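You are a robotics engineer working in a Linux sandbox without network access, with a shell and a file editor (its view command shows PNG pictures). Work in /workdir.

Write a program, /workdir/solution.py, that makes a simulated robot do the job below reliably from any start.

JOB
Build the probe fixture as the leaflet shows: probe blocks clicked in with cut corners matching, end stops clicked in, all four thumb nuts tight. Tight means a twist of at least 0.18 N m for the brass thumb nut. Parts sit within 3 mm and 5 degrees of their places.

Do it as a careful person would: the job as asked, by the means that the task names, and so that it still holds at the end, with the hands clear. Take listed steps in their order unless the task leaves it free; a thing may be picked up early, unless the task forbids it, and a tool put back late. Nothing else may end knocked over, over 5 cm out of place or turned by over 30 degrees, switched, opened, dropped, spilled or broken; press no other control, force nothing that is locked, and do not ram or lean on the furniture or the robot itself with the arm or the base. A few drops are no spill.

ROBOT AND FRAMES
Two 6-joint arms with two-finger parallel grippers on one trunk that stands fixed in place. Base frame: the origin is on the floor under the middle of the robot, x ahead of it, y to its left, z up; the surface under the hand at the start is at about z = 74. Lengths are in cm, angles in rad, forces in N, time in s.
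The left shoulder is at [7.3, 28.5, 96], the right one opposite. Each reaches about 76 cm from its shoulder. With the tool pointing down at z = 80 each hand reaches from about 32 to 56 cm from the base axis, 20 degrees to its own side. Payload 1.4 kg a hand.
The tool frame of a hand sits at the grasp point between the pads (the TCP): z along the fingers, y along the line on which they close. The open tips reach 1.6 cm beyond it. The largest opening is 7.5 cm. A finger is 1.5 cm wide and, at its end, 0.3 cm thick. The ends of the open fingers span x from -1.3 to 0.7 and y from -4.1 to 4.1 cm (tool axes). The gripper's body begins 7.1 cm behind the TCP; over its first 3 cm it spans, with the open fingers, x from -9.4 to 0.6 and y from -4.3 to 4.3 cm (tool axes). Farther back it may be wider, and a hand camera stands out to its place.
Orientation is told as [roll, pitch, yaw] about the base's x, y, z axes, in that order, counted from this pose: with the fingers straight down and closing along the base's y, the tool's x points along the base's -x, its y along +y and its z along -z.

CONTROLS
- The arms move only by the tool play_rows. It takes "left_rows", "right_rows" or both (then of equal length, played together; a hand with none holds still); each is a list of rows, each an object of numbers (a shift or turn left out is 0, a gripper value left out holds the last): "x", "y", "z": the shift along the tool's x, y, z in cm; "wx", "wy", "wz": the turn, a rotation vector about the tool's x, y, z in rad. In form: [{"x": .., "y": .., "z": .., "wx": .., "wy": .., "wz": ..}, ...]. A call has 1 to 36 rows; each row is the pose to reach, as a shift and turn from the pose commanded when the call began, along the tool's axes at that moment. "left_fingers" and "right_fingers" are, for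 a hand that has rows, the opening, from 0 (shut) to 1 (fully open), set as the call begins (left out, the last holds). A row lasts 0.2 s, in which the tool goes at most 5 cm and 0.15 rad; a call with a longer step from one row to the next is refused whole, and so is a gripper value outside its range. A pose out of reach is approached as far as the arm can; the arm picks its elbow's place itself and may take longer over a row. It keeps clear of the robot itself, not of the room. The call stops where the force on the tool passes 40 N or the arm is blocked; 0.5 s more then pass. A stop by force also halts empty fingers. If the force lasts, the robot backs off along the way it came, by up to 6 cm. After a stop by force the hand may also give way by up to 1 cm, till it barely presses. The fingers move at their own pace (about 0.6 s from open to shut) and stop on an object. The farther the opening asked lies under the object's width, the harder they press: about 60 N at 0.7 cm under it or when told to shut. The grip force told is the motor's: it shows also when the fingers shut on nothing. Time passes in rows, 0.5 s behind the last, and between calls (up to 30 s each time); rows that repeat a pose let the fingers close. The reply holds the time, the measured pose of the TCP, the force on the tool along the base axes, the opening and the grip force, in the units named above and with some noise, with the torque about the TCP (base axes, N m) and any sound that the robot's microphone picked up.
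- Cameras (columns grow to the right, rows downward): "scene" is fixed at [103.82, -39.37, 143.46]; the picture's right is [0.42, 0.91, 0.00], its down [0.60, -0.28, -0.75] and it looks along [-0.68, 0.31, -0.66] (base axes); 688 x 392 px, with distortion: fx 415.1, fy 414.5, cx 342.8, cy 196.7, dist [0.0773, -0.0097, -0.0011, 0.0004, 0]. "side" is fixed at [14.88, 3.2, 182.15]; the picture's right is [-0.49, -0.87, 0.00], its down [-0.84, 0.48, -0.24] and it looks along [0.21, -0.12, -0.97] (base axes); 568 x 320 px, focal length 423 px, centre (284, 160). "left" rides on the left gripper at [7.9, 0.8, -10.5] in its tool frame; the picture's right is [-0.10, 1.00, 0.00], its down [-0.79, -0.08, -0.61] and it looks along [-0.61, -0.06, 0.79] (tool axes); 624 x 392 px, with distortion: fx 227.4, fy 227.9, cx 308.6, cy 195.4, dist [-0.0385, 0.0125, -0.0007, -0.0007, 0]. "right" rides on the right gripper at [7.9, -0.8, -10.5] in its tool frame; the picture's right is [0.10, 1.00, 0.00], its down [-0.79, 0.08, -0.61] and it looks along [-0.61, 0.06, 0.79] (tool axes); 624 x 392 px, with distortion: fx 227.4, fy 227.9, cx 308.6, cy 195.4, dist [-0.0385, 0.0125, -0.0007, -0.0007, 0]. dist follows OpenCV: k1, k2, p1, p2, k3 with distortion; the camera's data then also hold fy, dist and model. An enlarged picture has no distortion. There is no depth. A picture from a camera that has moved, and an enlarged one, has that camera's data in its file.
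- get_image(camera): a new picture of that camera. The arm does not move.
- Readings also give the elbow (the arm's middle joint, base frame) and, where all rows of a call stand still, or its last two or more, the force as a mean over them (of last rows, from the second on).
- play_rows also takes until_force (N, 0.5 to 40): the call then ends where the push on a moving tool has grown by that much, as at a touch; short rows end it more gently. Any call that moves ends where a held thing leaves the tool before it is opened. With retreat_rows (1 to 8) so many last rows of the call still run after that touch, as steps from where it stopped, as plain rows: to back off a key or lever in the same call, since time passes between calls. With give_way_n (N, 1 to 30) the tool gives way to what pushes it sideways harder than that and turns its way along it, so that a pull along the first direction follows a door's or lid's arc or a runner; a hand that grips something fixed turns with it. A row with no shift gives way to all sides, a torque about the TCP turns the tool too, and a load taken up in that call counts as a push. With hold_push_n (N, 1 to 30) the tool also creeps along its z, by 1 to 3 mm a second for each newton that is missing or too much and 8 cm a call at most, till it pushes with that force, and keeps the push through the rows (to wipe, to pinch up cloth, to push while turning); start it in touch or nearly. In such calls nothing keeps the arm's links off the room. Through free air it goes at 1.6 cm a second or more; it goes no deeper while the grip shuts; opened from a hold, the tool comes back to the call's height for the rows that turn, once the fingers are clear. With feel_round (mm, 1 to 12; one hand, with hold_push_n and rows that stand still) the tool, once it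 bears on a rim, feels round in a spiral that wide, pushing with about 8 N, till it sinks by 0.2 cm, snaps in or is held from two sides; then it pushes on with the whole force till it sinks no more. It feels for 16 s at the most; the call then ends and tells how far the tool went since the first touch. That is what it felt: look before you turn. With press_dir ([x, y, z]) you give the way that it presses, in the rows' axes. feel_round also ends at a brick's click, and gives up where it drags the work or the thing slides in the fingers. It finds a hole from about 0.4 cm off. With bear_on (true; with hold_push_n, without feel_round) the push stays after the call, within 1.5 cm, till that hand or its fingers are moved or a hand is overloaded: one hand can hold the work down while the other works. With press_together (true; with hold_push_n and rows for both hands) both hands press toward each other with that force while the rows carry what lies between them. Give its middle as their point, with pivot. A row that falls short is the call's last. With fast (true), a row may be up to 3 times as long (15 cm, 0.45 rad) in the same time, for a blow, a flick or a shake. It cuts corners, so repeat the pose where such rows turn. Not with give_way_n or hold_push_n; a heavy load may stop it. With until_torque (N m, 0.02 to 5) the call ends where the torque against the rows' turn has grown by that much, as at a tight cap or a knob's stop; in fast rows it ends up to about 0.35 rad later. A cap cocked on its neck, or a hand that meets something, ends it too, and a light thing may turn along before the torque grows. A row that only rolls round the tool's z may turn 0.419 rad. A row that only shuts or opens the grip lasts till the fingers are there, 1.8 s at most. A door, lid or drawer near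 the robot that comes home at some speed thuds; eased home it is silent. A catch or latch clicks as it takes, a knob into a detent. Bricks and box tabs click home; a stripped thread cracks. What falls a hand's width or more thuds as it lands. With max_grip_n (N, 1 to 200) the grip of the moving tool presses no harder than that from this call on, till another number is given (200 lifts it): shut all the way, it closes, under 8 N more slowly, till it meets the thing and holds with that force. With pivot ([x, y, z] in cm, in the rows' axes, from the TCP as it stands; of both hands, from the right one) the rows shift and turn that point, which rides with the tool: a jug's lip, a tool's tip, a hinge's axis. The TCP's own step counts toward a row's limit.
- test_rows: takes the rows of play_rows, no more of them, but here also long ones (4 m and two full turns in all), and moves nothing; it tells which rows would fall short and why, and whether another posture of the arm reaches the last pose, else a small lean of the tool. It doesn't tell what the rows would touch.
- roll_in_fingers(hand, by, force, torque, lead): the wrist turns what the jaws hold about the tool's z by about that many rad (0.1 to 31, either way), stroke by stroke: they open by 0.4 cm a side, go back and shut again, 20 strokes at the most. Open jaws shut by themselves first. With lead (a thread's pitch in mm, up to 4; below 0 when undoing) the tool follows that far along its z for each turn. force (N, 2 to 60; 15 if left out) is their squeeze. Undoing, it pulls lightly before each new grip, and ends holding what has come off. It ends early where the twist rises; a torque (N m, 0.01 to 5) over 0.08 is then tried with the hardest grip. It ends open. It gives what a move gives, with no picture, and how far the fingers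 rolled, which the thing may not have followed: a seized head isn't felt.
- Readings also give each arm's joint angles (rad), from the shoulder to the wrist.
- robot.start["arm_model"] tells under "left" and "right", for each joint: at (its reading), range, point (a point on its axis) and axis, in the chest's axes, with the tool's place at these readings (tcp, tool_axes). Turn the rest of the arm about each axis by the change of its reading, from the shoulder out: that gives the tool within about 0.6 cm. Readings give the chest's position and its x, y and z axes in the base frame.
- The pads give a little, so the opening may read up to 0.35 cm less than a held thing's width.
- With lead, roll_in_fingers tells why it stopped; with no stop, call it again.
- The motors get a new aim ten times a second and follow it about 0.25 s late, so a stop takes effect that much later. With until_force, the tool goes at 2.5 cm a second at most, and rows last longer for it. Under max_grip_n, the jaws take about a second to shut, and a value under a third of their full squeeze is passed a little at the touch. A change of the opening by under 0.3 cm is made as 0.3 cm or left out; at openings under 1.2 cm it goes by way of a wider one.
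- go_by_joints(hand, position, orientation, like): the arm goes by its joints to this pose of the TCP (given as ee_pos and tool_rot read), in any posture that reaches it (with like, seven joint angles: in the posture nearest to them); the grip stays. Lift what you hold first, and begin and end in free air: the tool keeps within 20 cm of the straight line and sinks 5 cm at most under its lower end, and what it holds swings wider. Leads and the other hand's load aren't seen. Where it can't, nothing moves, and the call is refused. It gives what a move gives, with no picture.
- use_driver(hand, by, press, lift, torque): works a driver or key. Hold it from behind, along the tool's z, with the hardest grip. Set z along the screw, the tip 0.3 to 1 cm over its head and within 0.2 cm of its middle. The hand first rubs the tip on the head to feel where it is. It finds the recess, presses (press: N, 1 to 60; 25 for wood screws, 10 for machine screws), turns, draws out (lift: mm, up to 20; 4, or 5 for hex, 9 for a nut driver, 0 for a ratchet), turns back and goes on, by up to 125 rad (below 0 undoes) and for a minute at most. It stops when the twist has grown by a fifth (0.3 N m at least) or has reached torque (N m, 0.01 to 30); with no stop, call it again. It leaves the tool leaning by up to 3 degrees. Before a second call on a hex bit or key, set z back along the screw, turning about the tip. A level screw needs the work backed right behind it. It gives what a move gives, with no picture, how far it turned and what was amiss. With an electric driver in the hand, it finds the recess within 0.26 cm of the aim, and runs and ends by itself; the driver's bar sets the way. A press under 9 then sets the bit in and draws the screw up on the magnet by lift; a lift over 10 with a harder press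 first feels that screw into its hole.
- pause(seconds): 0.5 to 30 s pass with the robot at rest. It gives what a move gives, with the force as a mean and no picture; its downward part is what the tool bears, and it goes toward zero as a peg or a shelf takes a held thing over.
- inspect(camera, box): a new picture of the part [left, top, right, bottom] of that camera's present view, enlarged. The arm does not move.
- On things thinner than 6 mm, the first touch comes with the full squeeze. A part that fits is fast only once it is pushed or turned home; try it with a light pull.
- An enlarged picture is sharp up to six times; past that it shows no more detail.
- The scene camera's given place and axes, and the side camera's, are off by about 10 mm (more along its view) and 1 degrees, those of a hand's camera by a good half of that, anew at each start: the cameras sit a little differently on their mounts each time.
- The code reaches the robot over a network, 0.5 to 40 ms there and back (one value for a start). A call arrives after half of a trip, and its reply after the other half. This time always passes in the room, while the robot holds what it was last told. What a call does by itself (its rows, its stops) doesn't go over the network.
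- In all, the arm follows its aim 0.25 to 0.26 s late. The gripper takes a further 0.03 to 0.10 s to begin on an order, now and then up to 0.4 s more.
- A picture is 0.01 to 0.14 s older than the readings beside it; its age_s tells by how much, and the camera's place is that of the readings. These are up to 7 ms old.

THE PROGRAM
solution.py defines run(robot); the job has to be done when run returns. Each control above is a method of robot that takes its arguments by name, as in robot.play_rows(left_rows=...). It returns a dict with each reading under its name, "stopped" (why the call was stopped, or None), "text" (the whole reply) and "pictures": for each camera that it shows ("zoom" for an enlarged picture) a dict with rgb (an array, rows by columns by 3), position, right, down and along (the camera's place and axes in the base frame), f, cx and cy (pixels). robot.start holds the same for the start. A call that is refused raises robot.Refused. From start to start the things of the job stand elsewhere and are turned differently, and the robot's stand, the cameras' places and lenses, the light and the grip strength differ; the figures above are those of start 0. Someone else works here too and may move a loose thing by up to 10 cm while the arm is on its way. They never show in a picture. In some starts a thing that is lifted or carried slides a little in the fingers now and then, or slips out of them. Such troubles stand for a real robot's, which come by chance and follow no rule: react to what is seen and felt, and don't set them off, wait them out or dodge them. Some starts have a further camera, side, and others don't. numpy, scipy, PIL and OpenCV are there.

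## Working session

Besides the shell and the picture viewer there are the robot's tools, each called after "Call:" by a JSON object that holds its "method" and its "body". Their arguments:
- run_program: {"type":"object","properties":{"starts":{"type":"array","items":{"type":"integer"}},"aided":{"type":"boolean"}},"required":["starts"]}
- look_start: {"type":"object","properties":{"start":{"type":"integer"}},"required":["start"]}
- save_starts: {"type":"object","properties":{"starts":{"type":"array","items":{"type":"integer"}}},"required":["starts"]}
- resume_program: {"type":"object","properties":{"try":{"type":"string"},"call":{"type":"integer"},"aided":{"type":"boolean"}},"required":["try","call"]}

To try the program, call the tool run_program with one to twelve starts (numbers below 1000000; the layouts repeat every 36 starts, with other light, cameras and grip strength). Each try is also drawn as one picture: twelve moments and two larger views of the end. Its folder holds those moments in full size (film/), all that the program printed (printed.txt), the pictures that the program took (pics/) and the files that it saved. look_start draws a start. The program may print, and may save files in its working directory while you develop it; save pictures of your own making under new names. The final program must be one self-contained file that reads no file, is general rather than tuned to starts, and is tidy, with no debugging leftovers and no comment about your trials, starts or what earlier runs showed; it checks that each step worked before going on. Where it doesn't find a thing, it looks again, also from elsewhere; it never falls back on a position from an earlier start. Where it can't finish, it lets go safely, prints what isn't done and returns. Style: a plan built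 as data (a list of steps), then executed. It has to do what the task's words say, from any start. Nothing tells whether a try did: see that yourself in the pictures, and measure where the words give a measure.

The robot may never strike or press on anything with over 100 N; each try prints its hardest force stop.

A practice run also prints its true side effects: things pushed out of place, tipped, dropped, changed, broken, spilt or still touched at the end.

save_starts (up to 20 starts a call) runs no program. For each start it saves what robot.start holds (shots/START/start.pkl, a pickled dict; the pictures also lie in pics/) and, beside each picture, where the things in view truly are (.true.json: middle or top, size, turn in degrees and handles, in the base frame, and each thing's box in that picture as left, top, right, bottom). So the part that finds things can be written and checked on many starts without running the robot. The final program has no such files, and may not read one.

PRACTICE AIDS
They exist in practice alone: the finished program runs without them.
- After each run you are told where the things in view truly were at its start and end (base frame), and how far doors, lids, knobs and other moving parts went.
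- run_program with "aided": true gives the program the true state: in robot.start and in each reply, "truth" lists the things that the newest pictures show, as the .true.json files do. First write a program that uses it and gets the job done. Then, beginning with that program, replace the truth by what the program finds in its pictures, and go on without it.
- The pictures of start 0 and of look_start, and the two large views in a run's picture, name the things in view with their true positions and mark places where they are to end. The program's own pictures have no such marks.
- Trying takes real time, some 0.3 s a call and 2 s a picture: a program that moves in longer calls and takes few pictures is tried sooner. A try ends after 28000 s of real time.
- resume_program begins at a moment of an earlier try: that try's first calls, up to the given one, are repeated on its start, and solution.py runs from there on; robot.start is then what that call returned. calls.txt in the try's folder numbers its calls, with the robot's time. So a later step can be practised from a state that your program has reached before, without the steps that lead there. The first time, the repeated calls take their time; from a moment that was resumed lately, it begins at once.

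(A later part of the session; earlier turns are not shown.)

```bash
cd /workdir && cat src/j_skills.py src/k_plan.py
```

```text
# ---------------------------------------------------------------- taking, carrying and fitting parts

PECKS = 0.13 * np.array([(0, 0), (0, 0), (1, 0), (-1, 0), (0, 1), (0, -1), (1.3, 1.3), (-1.3, -1.3), (1.3, -1.3), (-1.3, 1.3)])
THREAD_PITCH, THREAD_LENGTH = 0.125, 0.8
TIGHT_TWIST = 0.28      # N m, with a margin over what the job asks for


def squeezed(kind, hand):
    """A part's pose in the tool's frame once the pads have lined it up."""
    middle, across = apply(hand, kind.middle), hand[1, :3]
    face = unit(across * [1, 1, 0]) if kind.round and abs(across[2]) < 0.7 else np.round(across / np.abs(across).max() * 0.5001)
    R = turn_between(hand[:3, :3] @ face, [0, 1, 0]) @ hand[:3, :3]
    return pose(R, middle * [1, 0, 1] - R @ kind.middle)


def check_hold(cell, arm):
    """Makes sure that the arm still has its part, and sees if it has slid.  False if the picture leaves a doubt."""
    part, kind = arm.held, arm.held.kind
    part.T = arm.tool @ arm.hand
    if arm.width < 0.5:
        arm.held = None
        cell.lose(part)
    middle, pic = part.middle, None
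    if kind is not PLATES:
        pic = arm.look_at(middle)
        if arm.grip_view and displacement(arm.grip_view, pic, [apply(arm.grip_view.T @ inv(pic.T), solid) for solid in part.placed()]) < 0.08:
            return True
    R = np.kron(np.eye(2), arm.hand[:3, :3])
    seen = cell.see(arm, part, R.T @ np.diag(1 / np.square([0.3, 0.03, 0.3, 0.005, 0.03, 0.005])) @ R, 0.8, pic)
    if norm(part.middle - middle) >= kind.blur:
        log("SLID", six(inv(arm.tool) @ part.T @ inv(arm.hand)) * [10, 10, 10, 57, 57, 57])
        arm.hand, pic = inv(arm.tool) @ part.T, pic and arm.look_at(part.middle)
    part.T, arm.grip_view = arm.tool @ arm.hand, pic
    return seen


def grasp(cell, part, move):
    """Closes the fingers on a part."""
    arm, kind = move.arm, part.kind
    log("pick", part.name, arm.name, f"cost {move.cost:.1f} open {move.opening:.1f} lean {math.degrees(math.acos(-(move.start @ move.hold)[2, 2])):.0f}", "rest", None if move.rest is None else six(move.rest))
    cell.mishaps.append((arm, move.start @ move.hold))
    cell.go(arm, shift(z=HOVER) @ move.start @ move.hold, move.opening)
    cell.sight(arm)
    part.T, part.sure = move.start, False
    if not cell.see(arm, part, prior_of(part.T, 0.5, 0.12, 0.01, 0.04), 1.2):
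        if kind is PLATES:
            cell.lose(part)
        raise Trouble(f"the {part.name} doesn't lie as it did")
    if norm(part.middle - apply(move.start, kind.middle)) > 1.2:
        raise Trouble(f"the {part.name} has been moved")
    T = part.T @ move.hold
    arm.follow(arm.line(shift(z=3.0) @ T), 0.6)
    for height in (2.0, 1.0, 0.0, 0.0, 0.0):
        miss = arm.step_to(shift(z=height) @ T)
        if not height and (norm(miss * [1, 1, 0.6]) < 0.12 or miss[2] > 0.7):
            break
    log("down", miss * 10)
    if norm(miss) > 0.5:
        raise Trouble(f"the fingers didn't get down round the {part.name}")
    hand = inv(arm.tool) @ part.T
    arm.grip(0, max_grip_n=kind.grip)
    log("gripped", arm.width, move.width, arm.miss(T) * 10)
    if not -0.3 < arm.width - move.width < 0.25:
        arm.grip(move.opening)
        raise Trouble(f"the fingers didn't close on the {part.name} properly")
    hand[:3, 3] = (hand[:3, 3] + (inv(arm.tool) @ part.T)[:3, 3]) / 2
    arm.held, arm.hand, arm.grip_view = part, squeezed(kind, hand), None
    cell.forget_views()
    cell.hints = [part.middle]


def pick(cell, part, move):
    grasp(cell, part, move)
    move.arm.rise(HOVER, 0.4)
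    if not check_hold(cell, move.arm):
        raise Trouble(f"the {part.name} doesn't sit in the fingers as it should")
    cell.mishaps.pop()


def let_go(arm, room):
    """Opens the fingers by so much and lifts the hand clear."""
    arm.held.T, arm.held = arm.tool @ arm.hand, None
    arm.grip(arm.width + room)
    arm.rise(HOVER + 0.5, 0.5)


def put_down(cell, arm, rest):
    """Rests the part on the table."""
    part, kind = arm.held, arm.held.kind
    cell.go(arm, shift(z=HOVER) @ rest @ inv(arm.hand))
    cell.sight(arm)
    if arm.width < 0.5:
        check_hold(cell, arm)
    arm.follow(arm.line(shift(z=-0.25) @ rest @ inv(arm.hand)), 0.35)
    arm.push(0.5)
    let_go(arm, WIDE)
    settled = levelled(rest, resting_side(rest)[0])
    part.T, part.sure = rested(kind, settled[:3, :3], part.middle * [1, 1, 0]), False


def set_aside(cell, arm):
    """Rests the part wherever and however that is easiest."""
    kind = arm.held.kind
    sides = [np.eye(3)] + [R(k * math.pi / 2) for R in (rot_x, rot_y) for k in (1, -1) if kind is not PLATES]
    turns = np.array(ALL_ROUND) @ np.array(sides + [(arm.tool @ arm.hand)[:3, :3]])[:, None]
    rests = rested(kind, turns[:, None], cell.free_spots(arm.held)[:, None])
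    tools = rests @ inv(arm.hand)
    costs = reach_costs(arm, tools) + 20 * ramp(clearance([], tools, 2.0), 0.2, -1.0) + 2 * (np.arange(len(turns)) > 0)[:, None, None]
    if not np.isfinite(costs).any():
        raise Trouble(f"there is no place to put the {kind.name} down")
    put_down(cell, arm, rests[np.unravel_index(costs.argmin(), costs.shape)])


def fetch(cell, kind, goal, sweep):
    """Brings a loose part of a kind into a hand, held so that it can go to the goal.  Returns the arm."""
    def shun(arm, tools):
        return sum(3 * bump(tools[..., :3, 3], T[:3, 3], 1.5) * ramp(np.einsum("...ij,ij", tools[..., :3, :3], T[:3, :3]), 2.6, 3)
                   for who, T in cell.mishaps if who is arm) + np.zeros(tools.shape[:-2])

    parts = sorted(cell.loose(kind), key=lambda part: (part.failures, not part.sure, norm(part.middle - goal[:3, 3])))
    for part in parts:
        part.failures += 1
        for _ in range(5):
            cell.examine(part)
            move = plan_move(cell.arms, part, kind.copies(goal)[:24], sweep, cell.things,
                             [] if kind is PLATES else cell.free_spots(part), shun)
            if not np.isfinite(move.cost):
                log("no grasp", part.name, part.middle)
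                break
            pick(cell, part, move)
            if move.rest is None:
                return move.arm
            put_down(cell, move.arm, move.rest)
    raise Trouble(f"no way was found to take a {kind.name} to its place")


def choose_goal(cell, arm, goal):
    """The best of the poses that leave the held part as it is at the goal, and the room to open the fingers there."""
    kind = arm.held.kind
    goals = kind.copies(goal)
    tools = goals @ inv(arm.hand)
    gaps = np.array([clearance(cell.others(arm.held), tools, round(arm.width + more, 1), cap=0.4) for more in (0.1, NARROW, WIDE)])
    costs = reach_costs(arm, tools, 0.015) + 10 * ramp(gaps[1], 0.4, -0.6) + 0.2 * np.nan_to_num(np.abs(arm.joints(tools) - arm.q).max(-1))
    best = costs.argmin()
    log("goal", round(costs[best], 1), gaps[:, best], f"lean {math.degrees(math.acos(-tools[best, 2, 2])):.0f} slack {arm.slack(arm.joints(tools[best])):.2f}")
    if not np.isfinite(costs[best]) or gaps[0, best] < -0.25:
        raise Trouble(f"the {kind.name} can't be fitted the way it is held")
    return goals[best], WIDE if gaps[2, best] > 0.3 else NARROW if gaps[1, best] > 0.05 else 0.45


def offset(arm, goal):
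    """The held part's shift from the goal."""
    return (arm.tool @ arm.hand)[:3, 3] - goal[:3, 3]


def touch_down(cell, arm, goal, mouth, nudge, force):
    """Lines the held part up just over the mouth of its place, so high above the goal, and lowers it onto that."""
    def over(height):
        return shift(*nudge, mouth + height) @ goal @ inv(arm.hand)

    arm.follow(arm.line(over(1.6)), 0.5)
    arm.step_to(over(1.0), arm.hand[:3, 3])
    cell.sight(arm)
    check_hold(cell, arm)
    for _ in range(3):
        if norm(arm.step_to(over(0.45), arm.hand[:3, 3])[:2]) < 0.12:
            break
    log("above", six(inv(goal) @ arm.tool @ arm.hand)[3:] * 57, offset(arm, goal) * 10)
    arm.step_to(over(-0.35), arm.hand[:3, 3])
    arm.push(force)
    log("touched", nudge * 10, offset(arm, goal) * 10)


def carry(cell, arm, goal, mouth):
    """Takes the held part to high over the goal and looks at both."""
    cell.go(arm, shift(z=max(HOVER, mouth + 1.8)) @ goal @ inv(arm.hand))
    cell.sight(arm)
    if not check_hold(cell, arm):
        raise Trouble(f"the {arm.held.name} doesn't sit in the fingers as it should")


def enter(cell, arm, goal, mouth, depth, force, nudges):
    """Feeds the held part into the mouth of its place.  Returns whether it went in by that depth."""
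    for nudge in nudges:
        touch_down(cell, arm, goal, mouth, nudge, force)
        if offset(arm, goal)[2] < mouth - depth:
            return True
        arm.push(0)
    return False


def holds_fast(arm):
    """Whether what the fingers hold resists a light pull."""
    start = arm.tool
    arm.rise(0.9, 0.3)
    risen = arm.tool[2, 3] - start[2, 3]
    log("pull", round(risen, 2))
    if risen < 0.4:
        arm.push(0)
    return risen < 0.4


def confirm(cell, arm, part, goal, across, upward):
    """Looks whether a part that has been let go sits at the goal, and if so takes it as fitted."""
    part.T, part.sure = goal, False
    cell.sight(arm)
    found = cell.see(arm, part, prior_of(goal, 0.3, 0.25, 0.03, 0.05), 0.6)
    away = part.T[:3, 3] - goal[:3, 3]
    if not found or norm(away[:2]) > across or abs(away[2]) > upward or tilt_of(inv(goal) @ part.T) > 5 * DEG:
        raise Trouble(f"the {part.name} doesn't sit in its place")
    part.fixed, cell.hints = True, []


def press(arm):
    """Pushes the held part down harder and harder till it clicks; if no click is heard, feels whether it sits fast."""
    for force in (7, 12, 17, 21, 25, 29, 32, 35):
        if arm.latched or arm.push(force):
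            break
        log("press", force, arm.tool[:3, 3], arm.force)
    for force in (min(arm.pushing, 6), 1.5, 0.5):
        arm.push(force)
    arm.latched = arm.latched or holds_fast(arm)


def click_in(cell, kind, goal):
    """Sets a block or an end stop into its socket and presses it home."""
    arm = fetch(cell, kind, goal, 0)
    part, mouth = arm.held, 0.6
    goal, room = choose_goal(cell, arm, goal)
    carry(cell, arm, goal, mouth)
    arm.latched = False
    if not enter(cell, arm, goal, mouth, 0.2, 3.5, PECKS[:6] if kind in BLOCKS else PECKS):
        if kind in BLOCKS and part.failures % 2:
            arm.hand, arm.grip_view = arm.hand @ pose(rot_z(math.pi)), None
        raise Trouble(f"the {kind.name} doesn't go into its socket")
    for tries_left in (2, 1, 0):
        press(arm)
        if not arm.latched:
            arm.follow(arm.line(goal @ inv(arm.hand)), 0.25)
        let_go(arm, room)
        if arm.latched:
            break
        if not tries_left:
            raise Trouble(f"the {kind.name} didn't click in")
        part.T = shift(z=0.15) @ goal
        move = plan_press(cell.arms, part, cell.others(part))
        arm, room = move.arm, move.opening - move.width
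        arm.latched = False
        grasp(cell, part, move)
    confirm(cell, arm, part, goal, 0.3, 0.35)
    part.T, part.marks = goal, [(BLOCK[1], kind.colour, {})] * (kind in BLOCKS)


def slip_over(cell, kind, goal):
    """Lowers a spring over its post, or the plate over all four."""
    arm = fetch(cell, kind, goal, 0)
    part, mouth = arm.held, POST_TOP - goal[2, 3]
    goal, room = choose_goal(cell, arm, goal)
    carry(cell, arm, goal, mouth)
    if not enter(cell, arm, goal, mouth, 0.35, 1.5 + kind.weight, PECKS):
        raise Trouble(f"the {kind.name} doesn't go over the posts")
    for _ in range(3):
        arm.follow(arm.line(goal @ inv(arm.hand)), 0.4)
        arm.push(1.5 + kind.weight)
        log("lowered", offset(arm, goal) * 10)
        if offset(arm, goal)[2] < 0.35:
            break
    let_go(arm, room)
    confirm(cell, arm, part, goal, 0.35, 0.5 if kind is SPRINGS else 0.3)
    if kind is SPRINGS:
        part.T = goal


def widest_arc(cell, arm, nut, holds, place):
    """The hold that lets the arm turn a nut the farthest in one stroke, and the nut's poses along that stroke."""
    poses = pose(rot_z(-np.arange(48) * 7.5 * DEG), place)
    tools = poses @ holds[:, None]
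    good = (arm.slack(arm.joints(tools)) > 0.08) & (arm.slack(arm.joints(shift(z=HOVER) @ tools)) > 0.02)
    if good.any():
        good[good] = clearance(cell.others(nut), tools[good], 3.8, cap=0.5) > 0.3
    runs = np.cumprod([np.roll(good, -k, 1) for k in range(36)], 0).sum(0)
    worth = runs * (1 - 0.8 * np.arccos(np.clip(-tools[..., 2, 2], -1, 1)) ** 2)
    k, first = np.unravel_index(worth.argmax(), worth.shape)
    return holds[k], poses[(first + np.arange(runs[k, first])) % len(poses)]


def start_nut(cell, goal):
    """Sets a nut on its post and turns it till the thread has caught.  Returns the nut."""
    arm = fetch(cell, NUTS, goal, 5)
    nut, mouth = arm.held, THREAD_LENGTH + 0.1
    _, poses = widest_arc(cell, arm, nut, inv(arm.hand)[None], goal[:3, 3])
    log("arc", len(poses))
    if len(poses) < 6:
        raise Trouble("the nut can't be turned the way it is held")
    poses = poses[max(len(poses) - 20, 0) // 2:][:20]
    carry(cell, arm, poses[0], mouth)
    for nudge in PECKS:
        touch_down(cell, arm, poses[0], mouth, nudge, 2.5)
        height = offset(arm, goal)[2]
        arm.follow(arm.joints(shift(z=height) @ poses @ inv(arm.hand)), push=2.5)
        log("first stroke", offset(arm, goal) * 10)
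        arm.push(0)
        if holds_fast(arm):
            let_go(arm, NARROW + 0.5)
            nut.T = shift(z=THREAD_LENGTH - 0.05) @ goal
            return nut
        arm.follow(arm.joints(shift(z=mouth + 0.8) @ poses[::-1] @ inv(arm.hand)))
    raise Trouble("the nut doesn't catch on its thread")


def run_down(cell, nut, goal):
    """Turns a nut that sits on its thread, stroke by stroke, till the twist shows that it is tight."""
    holds = Holds.of(NUTS)
    holds = holds.tools[np.abs(holds.pitches) < 50 * DEG, 0]
    options = [(arm, *widest_arc(cell, arm, nut, holds, goal[:3, 3])) for arm in cell.arms]
    arm, hold, poses = max(options, key=lambda option: len(option[2]) * (1.4 if option[0] in cell.out else 1))
    if len(poses) < 6:
        raise Trouble("the nut can't be reached for turning")
    log("run down", arm.name, len(poses), f"lean {math.degrees(math.acos(-hold[2, 2])):.0f}")
    opening, advance = 3.8, THREAD_PITCH * (len(poses) - 1) / len(PITCHES)
    cell.go(arm, shift(z=HOVER) @ poses[0] @ hold, opening)
    cell.sight(arm)
    if not cell.see(arm, nut, prior_of(nut.T, 0.1, 0.3, 0.03, 0.01), 0.6) or norm((nut.T - goal)[:2, 3]) > 0.3:
        raise Trouble("the nut is not on its post")
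    height = np.clip(nut.T[2, 3] - goal[2, 3], 0, THREAD_LENGTH)
    arm.follow(arm.line(shift(z=height) @ poses[0] @ hold), 0.5)
    for stroke in range(int((height + 0.35) / advance) + 2):
        way = arm.joints(shift(z=height) @ poses @ hold)
        if stroke:
            arm.follow(way[::-1])
        if norm(arm.miss(shift(z=height) @ poses[0] @ hold) * [1, 1, 0.5]) > 0.12:
            arm.step_to(shift(z=height) @ poses[0] @ hold)
        arm.grip(0, max_grip_n=NUTS.grip)
        if arm.width < 2.0:
            raise Trouble("the nut is not on its post")
        arm.push(0)
        stopped = arm.follow(way, until_torque=TIGHT_TWIST)
        log("stroke", stroke, round(height, 2), stopped, arm.miss(shift(z=height) @ poses[-1] @ hold) * 10, (inverse(arm.aim, arm.side) - arm.q) / DEG, arm.reply[arm.name + "_wrist_torque"])
        height = max(height - advance, 0)
        arm.grip(opening)
        if stopped:
            arm.rise(HOVER)
            confirm(cell, arm, nut, goal, 0.3, 0.2)
            return
    raise Trouble("the nut doesn't get tight")


def screw_on(cell, kind, goal):
    """Starts a nut on its post, unless one is there already, and tightens it."""
    started = [nut for nut in cell.parts(kind) if norm((nut.T - goal)[:2, 3]) < 0.3 and nut.T[2, 2] > 0.98 and nut.T[2, 3] < POST_TOP]
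    nut = started[0] if started else start_nut(cell, goal)
    run_down(cell, nut, goal)
    nut.T = goal


# ---------------------------------------------------------------- the plan

@dataclass
class Step:
    task: str
    skill: callable
    kind: Kind
    carrier: str        # the thing that takes the part
    place: tuple        # the part's place on it


SIDES = {(True, True): "far left", (True, False): "far right", (False, True): "near left", (False, False): "near right"}


def corner(at):
    return SIDES[at[0] > 0, at[1] > 0]


PLAN = ([Step(f"click in the {kind.name}", click_in, kind, "base", (*at, BOARD_TOP + 0.1)) for kind, at in zip(BLOCKS, SOCKETS)]
        + [Step(f"put a spring on the {corner(at)} post", slip_over, SPRINGS, "base", (*at, BOARD_TOP)) for at in POSTS]
        + [Step("lay the floating plate on the springs", slip_over, PLATES, "base", (0, 0, BOARD_TOP + 2.6))]
        + [Step(f"tighten a thumb nut on the {corner(at)} post", screw_on, NUTS, "base", (*at, BOARD_TOP + 2.6 + PLATE_TOP))
           for at in POSTS]
        + [Step(f"click in end stop {k + 1}", click_in, STOPS, PLATES.name, (*at, PLATE_TOP + 0.1)) for k, at in enumerate(POCKETS)])
ATTEMPTS = 8


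def clear_hands(cell):
    """Lifts the working hand away and puts down what it holds."""
    for arm in list(cell.out):
        arm.push(0)
        if not arm.held and arm.reply[arm.name + "_gripper_force"] > 3:
            arm.grip(arm.width + NARROW)
        arm.rise(max(POST_TOP + 2 - arm.tool[2, 3], 1.5), 0.5)
        if arm.held:
            set_aside(cell, arm)


def carry_out(cell, step):
    """Tries a step till it has worked.  Returns what stood in its way if it never did."""
    trouble = None
    for _ in range(ATTEMPTS):
        try:
            if trouble:
                clear_hands(cell)
            step.skill(cell, step.kind, cell.named(step.carrier).T @ shift(*step.place))
            return None
        except (Trouble, cell.arms[0].robot.Refused) as error:
            log("TROUBLE", step.task, "-", error)
            trouble = error
    return trouble


def withdraw(cell):
    """Leaves both hands empty and clear of the work."""
    for action in (lambda: clear_hands(cell), lambda: [cell.park(arm) for arm in list(cell.out)]):
        try:
            action()
        except (Trouble, cell.arms[0].robot.Refused) as error:
            print("While withdrawing:", error)


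def run(robot):
    cell, left = Cell(robot), list(PLAN)
    try:
        cell.survey()
        checkpoint(cell, 0)
        while left:
            trouble = carry_out(cell, left[0])
            if trouble:
                raise trouble
            log("DONE", left[0].task)
            left.pop(0)
            checkpoint(cell, len(PLAN) - len(left))
    except (Trouble, robot.Refused) as error:
        print(f"Gave up: {error}. Not done: " + "; ".join(step.task for step in left) + ".")
    else:
        print("The probe fixture is built.")
    withdraw(cell)
```

```bash
cd /workdir && cat src/e_room.py src/f_board.py src/i_grasps.py
```

```text
# ---------------------------------------------------------------- the workplace and free moves

@dataclass(eq=False)
class Thing:
    """Something in the workplace: convex solids in its own frame, and that frame's pose."""
    name: str
    solids: list
    T: np.ndarray = None
    solid: bool = True      # False for a zone that is merely kept clear of
    marks: list = ()        # shapes, with their channels and contour options, by which a camera finds it
    fixed: bool = False     # whether it is where it is to stay

    def placed(self):
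        return [apply(self.T, solid) for solid in self.solids]

    def distance(self, points):
        """From points to the boxes (or, for round solids, cylinders) around the solids."""
        local, least = apply(inv(self.T), points), np.inf
        for solid in self.solids:
            low, high = solid.min(0), solid.max(0)
            half, p = (high - low) / 2, np.abs(local - (low + high) / 2)
            if len(solid) > 24:
                p = np.stack([norm(p[..., :2]) - half[0], p[..., 2] - half[2]], -1)
            else:
                p = p - half
            least = np.minimum(least, norm(np.maximum(p, 0)) + np.minimum(p.max(-1), 0))
        return least


def clearance(things, tools, width, load=None, cap=2.5, table=True):
    """Least gap between the things and the gripper (with a load's points) at each of the tool poses."""
    points, radii = gripper_points(width)
    if load is not None:
        points, radii = np.r_[points, load], np.r_[radii, np.zeros(len(load))]
    world = apply(tools.reshape(-1, 4, 4), points)
    bottoms = world[..., 2] - radii
    gaps = np.minimum(bottoms, cap) if table else np.full(bottoms.shape, cap)
    low, high = (world - radii[:, None]).min(1) - cap, (world + radii[:, None]).max(1) + cap
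    for thing in things:
        corners = np.concatenate(thing.placed())
        a, b = corners.min(0), corners.max(0)
        rows, columns = np.nonzero(((low < b) & (high > a)).all(1)[:, None] & (bottoms < b[2] + cap))
        near = ((np.abs(world[rows, columns, :2] - (a + b)[:2] / 2) - (b - a)[:2] / 2).max(-1) < cap + radii[columns])
        rows, columns = rows[near], columns[near]
        gaps[rows, columns] = np.minimum(gaps[rows, columns], thing.distance(world[rows, columns]) - radii[columns])
    return gaps.min(1).reshape(tools.shape[:-2])


def raised(arm, T, rise):
    """A posture above the pose T, drawn toward the shoulder as far as the reach asks for."""
    inward = unit((arm.model.mount[:3, 3] - T[:3, 3]) * [1, 1, 0])
    q = arm.joints(np.array([shift(*(UP * rise + inward * rise * k)) @ T for k in (0, 0.3, 0.6, 1, 1.5, -0.4)]))
    return q[np.argmax(arm.slack(q) > 0.02)]


def route(arm, things, T, width, load=None, start=None):
    """Postures of a free way to the pose T, from where the arm is or from the pose `start`."""
    start = arm.tool if start is None else start
    first, last = arm.joints(start), arm.joints(T)
    ends = np.maximum(clearance(things, np.array([start, T]), width, load), 0)
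    best = (-0.25, None)
    for up, down in ((0, 0), (3, 0), (0, 3), (3, 3), (7, 2), (2, 7), (7, 7), (12, 4), (4, 12), (12, 12), (18, 18)):
        way = [first] + [raised(arm, P, rise) for P, rise in ((start, up), (T, down)) if rise] + [last]
        if (arm.slack(np.array(way[1:])) < 0).any():
            continue
        counts = [int(np.abs(b - a).max() / 0.035) + 3 for a, b in zip(way, way[1:])]
        tools = arm.model.tool(np.concatenate([np.linspace(a, b, n) for a, b, n in zip(way, way[1:], counts)]))
        tools = arm.correction @ tools
        steps = inv(tools[:-1]) @ tools[1:]
        gone = np.r_[0, np.cumsum(norm(steps[:, :3, 3]) + 5 * norm(rotvec(steps[:, :3, :3])))]
        need = np.minimum(np.minimum(ends[0] + 0.12 * gone, ends[1] + 0.12 * (gone[-1] - gone)), 2.0)
        spare = (clearance(things, tools, width, load) - need).min()
        if spare > -0.05:
            return way[1:]
        best = max(best, (spare, way[1:]), key=lambda option: option[0])
    if best[1] is None:
        raise Trouble("no free way found")
    return best[1]


def tool_turn(yaw, pitch=0.0, roll=0.0):
    """The tool's axes; with a pitch above 0 the fingers point away from the camera's side."""
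    return rot_z(yaw) @ rot_y(-np.asarray(pitch)) @ rot_x(roll) @ TOOL_DOWN


def viewpoints(arm, things, target, near, far, rng, margin=2.5, band=(-0.5, -0.17), lean=0.4, steepness=(0.0, 1.0)):
    """Free tool poses, and their postures, from which the camera sees the target in this band of its picture."""
    n = 3000
    heading = math.atan2(*(target - arm.model.mount[:3, 3])[1::-1])
    R = tool_turn(heading + rng.uniform(-2, 2, n), rng.normal(0.1, lean, n), rng.normal(0, 0.3, n))
    rays = unit(np.c_[rng.uniform(-0.6, 0.6, n), rng.uniform(*band, n), np.ones(n)])
    seen_at = apply(arm.model.eye, rays * rng.uniform(near, far, (n, 1)))
    T = pose(R, target - (R @ seen_at[..., None])[..., 0])
    q = arm.joints(T)
    steep = unit((T @ arm.model.eye)[:, :3, 3] - target)[:, 2]
    keep = np.flatnonzero((arm.slack(q) > 0.12) & (T[:, 2, 3] > margin + 1) & (steep > steepness[0]) & (steep < steepness[1]))[:160]
    if not len(keep):
        return T[keep], q[keep]
    keep = keep[clearance(things, T[keep], MAX_OPENING, None, margin + 0.1) > margin]
    return T[keep], q[keep]


# ---------------------------------------------------------------- finding the board, calibrating the arms

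def top_view(pic, channel, z, xs, ys):
    """A picture's channel laid onto a level grid, and where on the grid the picture shows anything."""
    grid = np.stack(np.meshgrid(xs, ys, [z], indexing="ij"), -1)[:, :, 0]
    uv = pic.project(grid)
    seen = pic.inside(uv) & (pic.depth(grid) > 4) & (sample(pic.hidden, uv) == 0)
    return sample(pic.channel(channel), uv), seen


def spot(pics, channel, z, pattern, middle, span, yaws=(0.0,)):
    """The pose near a middle at which a pattern of weighted rectangles best matches the pictures' top views."""
    cell, rim = 0.4, 60
    xs, ys = (m + cell * np.arange(-int(s / cell) - rim, int(s / cell) + rim + 1) for m, s in zip(middle, span))
    total = np.zeros((len(xs), len(ys)), np.float32)
    for pic in pics:
        value, seen = top_view(pic, channel, z, xs, ys)
        if seen.sum() > 200:
            total += np.clip(value - np.median(value[seen]), -0.6, 1.2) * seen
    grid = np.stack(np.meshgrid(*[cell * np.arange(-rim, rim + 1)] * 2, [0], indexing="ij"), -1)[:, :, 0]
    results = []
    for yaw in yaws:
        local, kernel = grid @ rot_z(yaw), np.zeros(grid.shape[:2], np.float32)
        for size_x, size_y, x, weight in pattern:
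            inside = np.clip(([size_x / 2, size_y / 2] - np.abs(local[..., :2] - [x, 0])) / cell + 0.5, 0, 1).prod(-1)
            kernel += (weight - kernel) * inside
        _, score, _, (j, i) = cv2.minMaxLoc(cv2.matchTemplate(total, kernel, cv2.TM_CCORR))
        results.append((score, pose(rot_z(yaw), (xs[i + rim], ys[j + rim], 0))))
    return max(results, key=lambda result: result[0])[1]


SMALL_TURNS = np.arange(-15, 16, 3) * DEG
BOARD_PATTERN = [(21, 28, 0, -1), (16, 23, 0, 1)]
TRAY_PATTERN = [(26, 26, 0, -1), (22.6, 22.6, 0, 1), (16, 16, 0, 0.2)]
PLATE_PATTERN = [(18, 25, 0, 0.5), (14.6, 21.4, 0, -0.7), (2.6, 7.8, -3.3, 0), (2.6, 7.8, 3.3, 0), (1.6, 7, 0, 4)]


BASE_MARKS = ([(BOARD, "board", {})] + [(solid, "dark", dict(max_reach=8, least=0.4)) for solid in BASE[1:5]]
              + [(ring(0.66, BOARD_TOP + 0.04, at), "light", dict(step=2.5, max_reach=3, least=0.1)) for at in DOTS])
TRAY_MARKS = [(TRAY[0], "dark", dict(least=0.25))]
PLATE_MARKS = ([(PLATE[0][4:], "light", dict(least=0.08)), (PLATE[1], "dark", dict(least=0.4))]
               + [(box(2.6, 7.8, PLATE_TOP, PLATE_TOP, (x, 0)), "dark", dict(least=0.15)) for x in (-3.3, 3.3)]
               + [(ring(0.46, PLATE_TOP, at), "dark", dict(step=2.5, max_reach=5, least=0.15)) for at in POSTS])


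def visible_marks(pic, marked, things, grow):
    """Contours of some things' marks (in the board's frame), without the bits that any of the things hide."""
    contours = []
    for owner in marked:
        for solid, channel, options in owner.marks:
            contour = outline(pic, np.eye(4), apply(owner.T, solid), channel, **options)
            contours.append((owner, contour.only(pic.inside(pic.project(contour.points), -40) & (pic.depth(contour.points) > 3))))
    points = np.concatenate([contour.points for _, contour in contours])
    owners = np.concatenate([np.full(len(contour.points), id(owner)) for owner, contour in contours])
    hidden = np.zeros(len(points), bool)
    for thing in (thing for thing in things if thing.solid):
        eye, local = apply(inv(thing.T), pic.T[:3, 3]), apply(inv(thing.T), points)
        for solid, placed in zip(thing.solids, thing.placed()):
            hull = Hull.of(solid)
            ask = (points[:, 2] < placed[:, 2].max() - 0.1) & ~hidden
            ask &= (owners != id(thing)) | ((local @ hull.planes[:, :3].T + hull.planes[:, 3]).max(1) > grow + 0.05)
            hidden[ask] = hull.hides(eye, local[ask], grow)
    ends = np.cumsum([len(contour.points) for _, contour in contours])
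    return [contour.only(~part) for (_, contour), part in zip(contours, np.split(hidden, ends))]


def fit_marks(pics, marked, things, prior, blur, start=np.eye(4)):
    """The motion, by about `blur` cm, that puts some things' marks where the pictures show them."""
    contours = {id(pic.rgb): visible_marks(pic, marked, things, min(blur + 0.1, 0.45)) for pic in pics}
    scale = np.mean([0.85 * pic.f / max(pic.T[2, 3] - marked[0].T[2, 3], 9.0) for pic in pics])
    widest = np.clip((3 * min(blur, 0.7) + 0.25) * scale, 5, 40)
    return fit_pose(pics, lambda pic, T: contours[id(pic.rgb)], start, prior, [*np.geomspace(widest, 2.5, 5), 2, 2],
                    centre=np.eye(4))


def locate(arm, q, pic, marked, things, learn=True):
    """Corrects the pose of a picture taken at the posture q by the marks that it shows, if it shows enough."""
    doubt = arm.model.doubt(q)
    blur = math.sqrt(np.trace(doubt[:3, :3]) + 100 * np.trace(doubt[3:, 3:]))
    starts = [np.eye(4)] + [shift(z=z) @ spot([pic], "board", BOARD_TOP + z, BOARD_PATTERN, (0, 0), (8, 8), SMALL_TURNS)
                            for z in (-3, 0, 3) if blur > 0.8]
    fit = max((fit_marks([pic], marked, things, np.linalg.inv(9 * doubt), blur, start) for start in starts),
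              key=lambda fit: fit.count)
    log("marks", arm.name, round(blur, 2), round(fit.matched, 2), fit.count, (six(fit.T) * [10, 10, 10, 57, 57, 57]).round(1))
    if fit.matched < (0.78 if blur > 0.45 else 0.6) or fit.count < 50:
        return None
    pic.T = inv(fit.T) @ pic.T
    if learn:
        arm.model.add_sight(q, pic.T, fit.information)
    return fit


def refit(thing, pics, things, prior, blur):
    """The pose of a thing with marks as pictures show it, given a prior's information in its own axes; and the fit."""
    back = np.linalg.inv(twists(thing.T))
    fit = fit_marks(pics, [thing], things, back.T @ prior @ back, blur)
    log("refit", thing.name, round(fit.matched, 2), fit.count, six(fit.T @ thing.T) * [1, 1, 1, 57, 57, 57])
    return fit.T @ thing.T, fit


def find_leaflet(pics):
    """The pose at which the pictures best show the leaflet's lower and side edges as the rim of white paper."""
    wide, high = np.ptp(LEAFLET, axis=0)[1:]
    t = np.linspace(0.03, 0.97, 12)
    rim = np.concatenate([np.c_[0 * t - 0.3, y + 0 * t, z * t] for y, z in (((t - 0.5) * wide, 0), (wide / 2, high), (-wide / 2, high))])
    inward = np.repeat([[0, 0, 1], [0, -1, 0], [0, 1, 0]], len(t), 0)
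    best, steps = np.array([15.0, 0.0, 0.0]), np.array([0.8, 1.0, 2 * DEG])
    for n, gap in ((8, 0.9), (3, 0.4)):
        grid = best + steps * np.array(list(itertools.product(range(-n, n + 1), repeat=3)))
        T = pose(rot_z(grid[:, 2]) @ rot_y(LEAFLET_LEAN), grid * [1, 1, 0])
        inner, outer, score = apply(T, rim + gap * inward), apply(T, rim - gap * inward), 0
        for pic in pics:
            a, b = pic.project(inner), pic.project(outer)
            seen = pic.inside(a) & pic.inside(b) & (pic.depth(inner) > 4) & (sample(pic.hidden, a) + sample(pic.hidden, b) == 0)
            paper, beyond = sample(pic.channel("rgb"), a), sample(pic.channel("rgb"), b)
            white = ramp(paper.min(-1) / np.percentile(pic.rgb[::8, ::8].min(-1), 97), 0.45, 0.7)
            score = score + (seen * (white * ramp((paper - beyond).max(-1), 3, 25) - 0.25)).sum(1)
        best, steps = grid[score.argmax()], steps / 3
    return T[score.argmax()]


def sight_fingers(arm):
    """Fits the fingers' ends in a new picture, which tells the arm how its camera is mounted."""
    rims = [((FINGER_RIM + [0, arm.width / 2, 0]) * [1, side, 1])[::-side] for side in (-1, 1)]

    def contours(pic, T):
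        return [chain(pic, T, rim[:-1], rim[1:], "dark", 3.0, least=0.25) for rim in rims]

    pic = arm.look(apply(arm.tool, np.concatenate(rims)), 12 if arm.model.fingers else 25)
    pic.T, pic.hidden = np.eye(4), 0 * pic.hidden
    spread = [0.6, 0.6, 0.9, DEG, DEG, DEG]
    widest = pic.f * (0.012 if arm.model.fingers else 0.075)
    fit = fit_pose([pic], contours, inv(arm.model.eye), spread, [*np.geomspace(widest, 2.5, 6), 2, 2])
    log("fingers", arm.name, arm.width, round(fit.matched, 2), fit.count, (six(arm.model.eye @ fit.T) * [10, 10, 10, 57, 57, 57]).round(1))
    if fit.matched > 0.5 and fit.count > 30:
        arm.model.add_fingers(fit)
        return True
    return False


def calibrate(arm, things, rng, count):
    """Looks at the board from postures that tell the most about the arm, till it has so many sights."""
    model, pics, misses = arm.model, [], 0
    typical = np.diag(np.square([0.1, 0.1, 0.1, 0.25 * DEG, 0.25 * DEG, 0.15 * DEG]))
    for _ in range(4 * count):
        if len(model.sights) >= count:
            return pics
        if misses >= 3:
            model.sights, pics, misses = [], [], 0
            model.learn()
        early = len(model.sights) < 2
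        tools, q = viewpoints(arm, things, BOARD_TOP * UP, 28 if early else 21, 38, rng, 6.0 if early else 3.0,
                              steepness=(0.8 if early else 0.55, 1))
        corners = apply(inv(tools @ model.eye), BOARD)
        slopes = corners[..., :2] / np.maximum(corners[..., 2:], 1.0)
        shown = ((np.abs(slopes[..., 0]) < 1.3) & (slopes[..., 1] > -0.82) & (slopes[..., 1] < 0.1)).mean(-1)
        J = model.camera_slopes(q)[1]
        gain = np.linalg.slogdet(J @ model.covariance @ np.swapaxes(J, 1, 2) + typical)[1] - np.linalg.slogdet(typical)[1]
        worth = (1 if early else gain) / (2 + np.abs(q - arm.q).max(-1)) * shown ** 2
        try:
            arm.follow(route(arm, things, tools[np.argmax(worth)], arm.width))
        except Trouble:
            continue
        pic = arm.look(BOARD if len(model.sights) > 3 else None, 10)
        found = locate(arm, arm.q, pic, [thing for thing in things if thing.name == "base"], things)
        pics, misses = (pics + [pic], 0) if found else (pics, misses + 1)
    raise Trouble("the board could not be seen well enough")


# ---------------------------------------------------------------- planning grasps and regrasps

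PITCHES = np.arange(-180, 180, 7.5) * DEG
HOVER = 4.5
WIDE, NARROW = 1.8, 0.7             # how much wider than a part the fingers open


class Holds:
    """The ways to hold a kind of part, by class (closing and pitch) and by the pads' offset."""

    @staticmethod
    @functools.lru_cache(maxsize=None)
    def of(kind):
        return Holds(kind)

    def __init__(self, kind):
        half = np.ptp(kind.solids[kind.main], axis=0) / 2
        yaws, self.pitches = (a.ravel() for a in np.meshgrid(np.array(kind.closings) * DEG, PITCHES, indexing="ij"))
        R = tool_turn(yaws, self.pitches)
        self.widths = (2 * np.abs(R[:, :, 1]) @ half).round(2)
        offsets = np.array([(x, 0, z) for x in (0, -0.3, 0.3, -0.55, 0.55) for z in (0, -0.3, 0.2, 0.4, 0.6)])
        places = kind.middle + offsets @ np.swapaxes(rot_z(yaws), 1, 2) - (R @ PAD)[:, None]
        self.tools = pose(R[:, None], places)
        grid = np.stack(np.meshgrid(np.linspace(-1, 1, 15) * (not kind.round), 0, np.linspace(-1, 1, 15)), -1).reshape(-1, 3)
        face = (grid @ np.swapaxes(rot_z(yaws), 1, 2) * half)[:, None]
        x, _, z = np.moveaxis(apply(inv(self.tools), face + kind.middle), -1, 0)
        touch = (ramp(z, 1.6, 1.3) * ramp(x, 0.68, 0.35) * ramp(x + 0.5 * (1.6 - z), -0.8, -0.45))[..., None] + 1e-6
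        centre = (touch * face).sum(2) / touch.sum(2)
        extent = np.sqrt((touch * (face - centre[:, :, None]) ** 2).sum((2, 3)) / touch.sum((2, 3)))
        self.costs = 2.5 * norm(centre[..., :2]) + 12 * np.maximum(0.42 - extent, 0) + 0.3 * norm(offsets)
        self.costs[(extent < 0.14) | (touch.max((2, 3)) < 0.6)] = np.inf
        if kind is PLATES:
            self.costs[clearance([], shift(z=-PLATE_TOP) @ self.tools, 2.0) < 0.2] = np.inf


def reach_costs(arm, tools, least=0.045):
    """What it costs to have the tool at these poses and above them; infinite if it is out of reach."""
    slack = np.minimum(*(arm.slack(arm.joints(shift(z=z) @ tools)) for z in (0, HOVER)))
    lean = np.arccos(np.clip(-tools[..., 2, 2], -1, 1))
    return np.where(slack > least, 2.5 * ramp(slack, 0.25, 0.04) ** 2 + 1.5 * lean ** 2, np.inf)


def room_costs(things, tools, width):
    """What it costs that the fingers at these poses have little room to open; and how far they may open."""
    shut, narrow, wide = (clearance(things, tools, width + more, cap=0.5) for more in (0, NARROW, WIDE))
    gaps = np.array([np.minimum(shut, narrow), np.minimum(shut, np.minimum(narrow, wide))])
    costs = np.where(gaps > -0.05, 5 * ramp(gaps, 0.45, -0.05) ** 2, np.inf) + [[0.8], [0]]
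    return costs.min(0), width + np.where(costs[1] <= costs[0], WIDE, NARROW)


def hold_costs(arm, kind, poses, things, sweep=0):
    """For each hold, at the best of these poses of the part: its cost, that pose's index, the opening.

    With a sweep, the arm has to reach so many further poses in a row as well.
    """
    holds = Holds.of(kind)
    nominal = poses[:, None] @ holds.tools[:, 0]
    reach = reach_costs(arm, nominal)
    reach = np.max([np.roll(reach, k, 0) for k in range(sweep + 1)], 0)
    reach[np.abs(nominal[..., 2, 1]) > 0.6] = np.inf
    reach[np.isfinite(reach)] += np.where(clearance([], nominal[np.isfinite(reach)], 2.0) > -0.9, 0, np.inf)
    costs = reach[:, :, None] + np.where(np.isfinite(holds.costs), 0, np.inf)
    openings = np.zeros(costs.shape)
    for width in np.unique(holds.widths):
        i, j, k = np.nonzero(np.isfinite(costs) & (holds.widths == width)[:, None])
        for part in np.array_split(np.arange(len(i)), len(i) // 600 + 1) if len(i) else ():
            index = i[part], j[part], k[part]
            room, openings[index] = room_costs(things, poses[index[0]] @ holds.tools[index[1:]], width)
            costs[index] += room
    best = costs.argmin(0)
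    return costs.min(0), best, np.take_along_axis(openings, best[None], 0)[0]


def rested(kind, R, spot):
    """Poses of a part that is turned by R and touches the table, with its middle over the spots."""
    low = (kind.corners @ np.swapaxes(R, -1, -2))[..., 2].min(-1)
    return pose(R, np.asarray(spot) - (R @ kind.middle) * [1, 1, 0] - low[..., None] * UP)


@dataclass
class Move:
    """One pick and put.  `hold` is the tool's pose in the part's frame; without `rest` the part goes to its place."""
    cost: float
    arm: Arm
    start: np.ndarray
    hold: np.ndarray
    width: float
    opening: float
    rest: np.ndarray = None


def plan_move(arms, part, goals, sweep, things, spots, shun):
    """The first move of the cheapest way to get a part to one of the goal poses, resting it on the table if need be."""
    kind, holds = part.kind, Holds.of(part.kind)
    copies, others = kind.copies(part.T), [thing for thing in things if thing is not part]
    now, which, openings = (np.array(a) for a in zip(*[hold_costs(arm, kind, copies, others) for arm in arms]))
    now = now + holds.costs + np.array([shun(arm, copies[i] @ holds.tools) for arm, i in zip(arms, which)])
    finish = np.array([hold_costs(arm, kind, goals, others, sweep)[0] for arm in arms]) + 1.5 * holds.pitches[:, None] ** 2

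    def move(costs):
        index = np.unravel_index(np.argmin(costs), costs.shape)
        return Move(costs[index], arms[index[0]], copies[which[index]], holds.tools[index[1:]], holds.widths[index[1]],
                    openings[index]), index

    direct = move(now + finish)[0]
    if direct.cost < 7 or not len(spots):
        return direct

    # Rests on the table, by side, spot and yaw; `value` is the cost still to come from each.
    sides = [np.eye(3)] + [rot_y(k * math.pi / 2) for k in (1, -1) if kind is not SPRINGS] \
        + [rot_x(k * math.pi / 2) for k in (1, -1) if not kind.round]
    turns = np.array(ALL_ROUND) @ np.array(sides)[:, None]
    rests = rested(kind, turns[:, None], np.array(spots)[:, None]).reshape(len(sides), -1, 4, 4)
    lows = np.array([clearance([], T @ holds.tools, 2.0, cap=0.5) for T in rests[:, 0]])
    level = np.abs((rests[:, :1] @ holds.tools[:, 0])[..., 2, 1:2]) < 0.1
    table = np.where((lows > 0.05) & level, 5 * ramp(lows, 0.45, -0.05) ** 2, np.inf)
    reach = np.full((len(arms), len(sides), rests.shape[1], len(holds.tools)), np.inf)
    for side, classes in enumerate(np.isfinite(table).any(-1)):
        for a, arm in enumerate(arms):
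            reach[a, side][:, classes] = reach_costs(arm, rests[side][:, None] @ holds.tools[classes, 0])
    taking = reach.copy()
    if kind.round:
        taking[:, 0] = reach[:, 0].reshape(len(arms), len(spots), 24, -1).min(2).repeat(24, 1)
    most_tip = 1 if kind is SPRINGS else 3
    onward = finish
    for _ in range(3):
        value = (taking + (table + holds.costs + onward[:, None]).min(-1)[:, :, None]).min((0, 3)) + 3
        putting = (reach + value[:, :, None]).min(2)[..., None] + table
        tipped = np.array([np.roll(putting.reshape(*putting.shape[:2], -1, len(PITCHES), putting.shape[-1]), -tip, 3)
                           .reshape(putting.shape) + 0.45 * tip ** 2 for tip in range(-most_tip, most_tip + 1)])
        onward = np.minimum(finish, tipped.min((0, 2)))
    detour, (a, c, k) = move(now + tipped.min((0, 2)))
    if direct.cost <= detour.cost:
        return direct
    tip, side = np.unravel_index(np.argmin(tipped[:, a, :, c, k]), (len(tipped), len(sides)))
    c = c - c % len(PITCHES) + (c + tip - most_tip) % len(PITCHES)
    node = np.argmin(reach[a, side, :, c] + value[side])
    R = rests[side, node, :3, :3] @ holds.tools[c, k, :3, :3] @ detour.hold[:3, :3].T
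    return replace(detour, rest=rested(kind, R, spots[node // 24]))


def plan_press(arms, part, things):
    """The grasp of a part that stands in its place in which an arm gives way the least under a push."""
    holds, copies, moves = Holds.of(part.kind), part.kind.copies(part.T), []
    for arm in arms:
        costs, which, openings = hold_costs(arm, part.kind, copies, things)
        give = np.abs(arm.lead_for(arm.joints(copies[which] @ holds.tools), 30 * UP, part.middle)).max(-1)
        costs = np.nan_to_num(costs + holds.costs + 60 * give, nan=np.inf, posinf=np.inf)
        index = np.unravel_index(costs.argmin(), costs.shape)
        moves.append(Move(costs[index], arm, copies[which[index]], holds.tools[index], holds.widths[index[0]], openings[index]))
    move = min(moves, key=lambda move: move.cost)
    if not np.isfinite(move.cost):
        raise Trouble(f"the {part.name} can't be reached for pressing")
    return move
```

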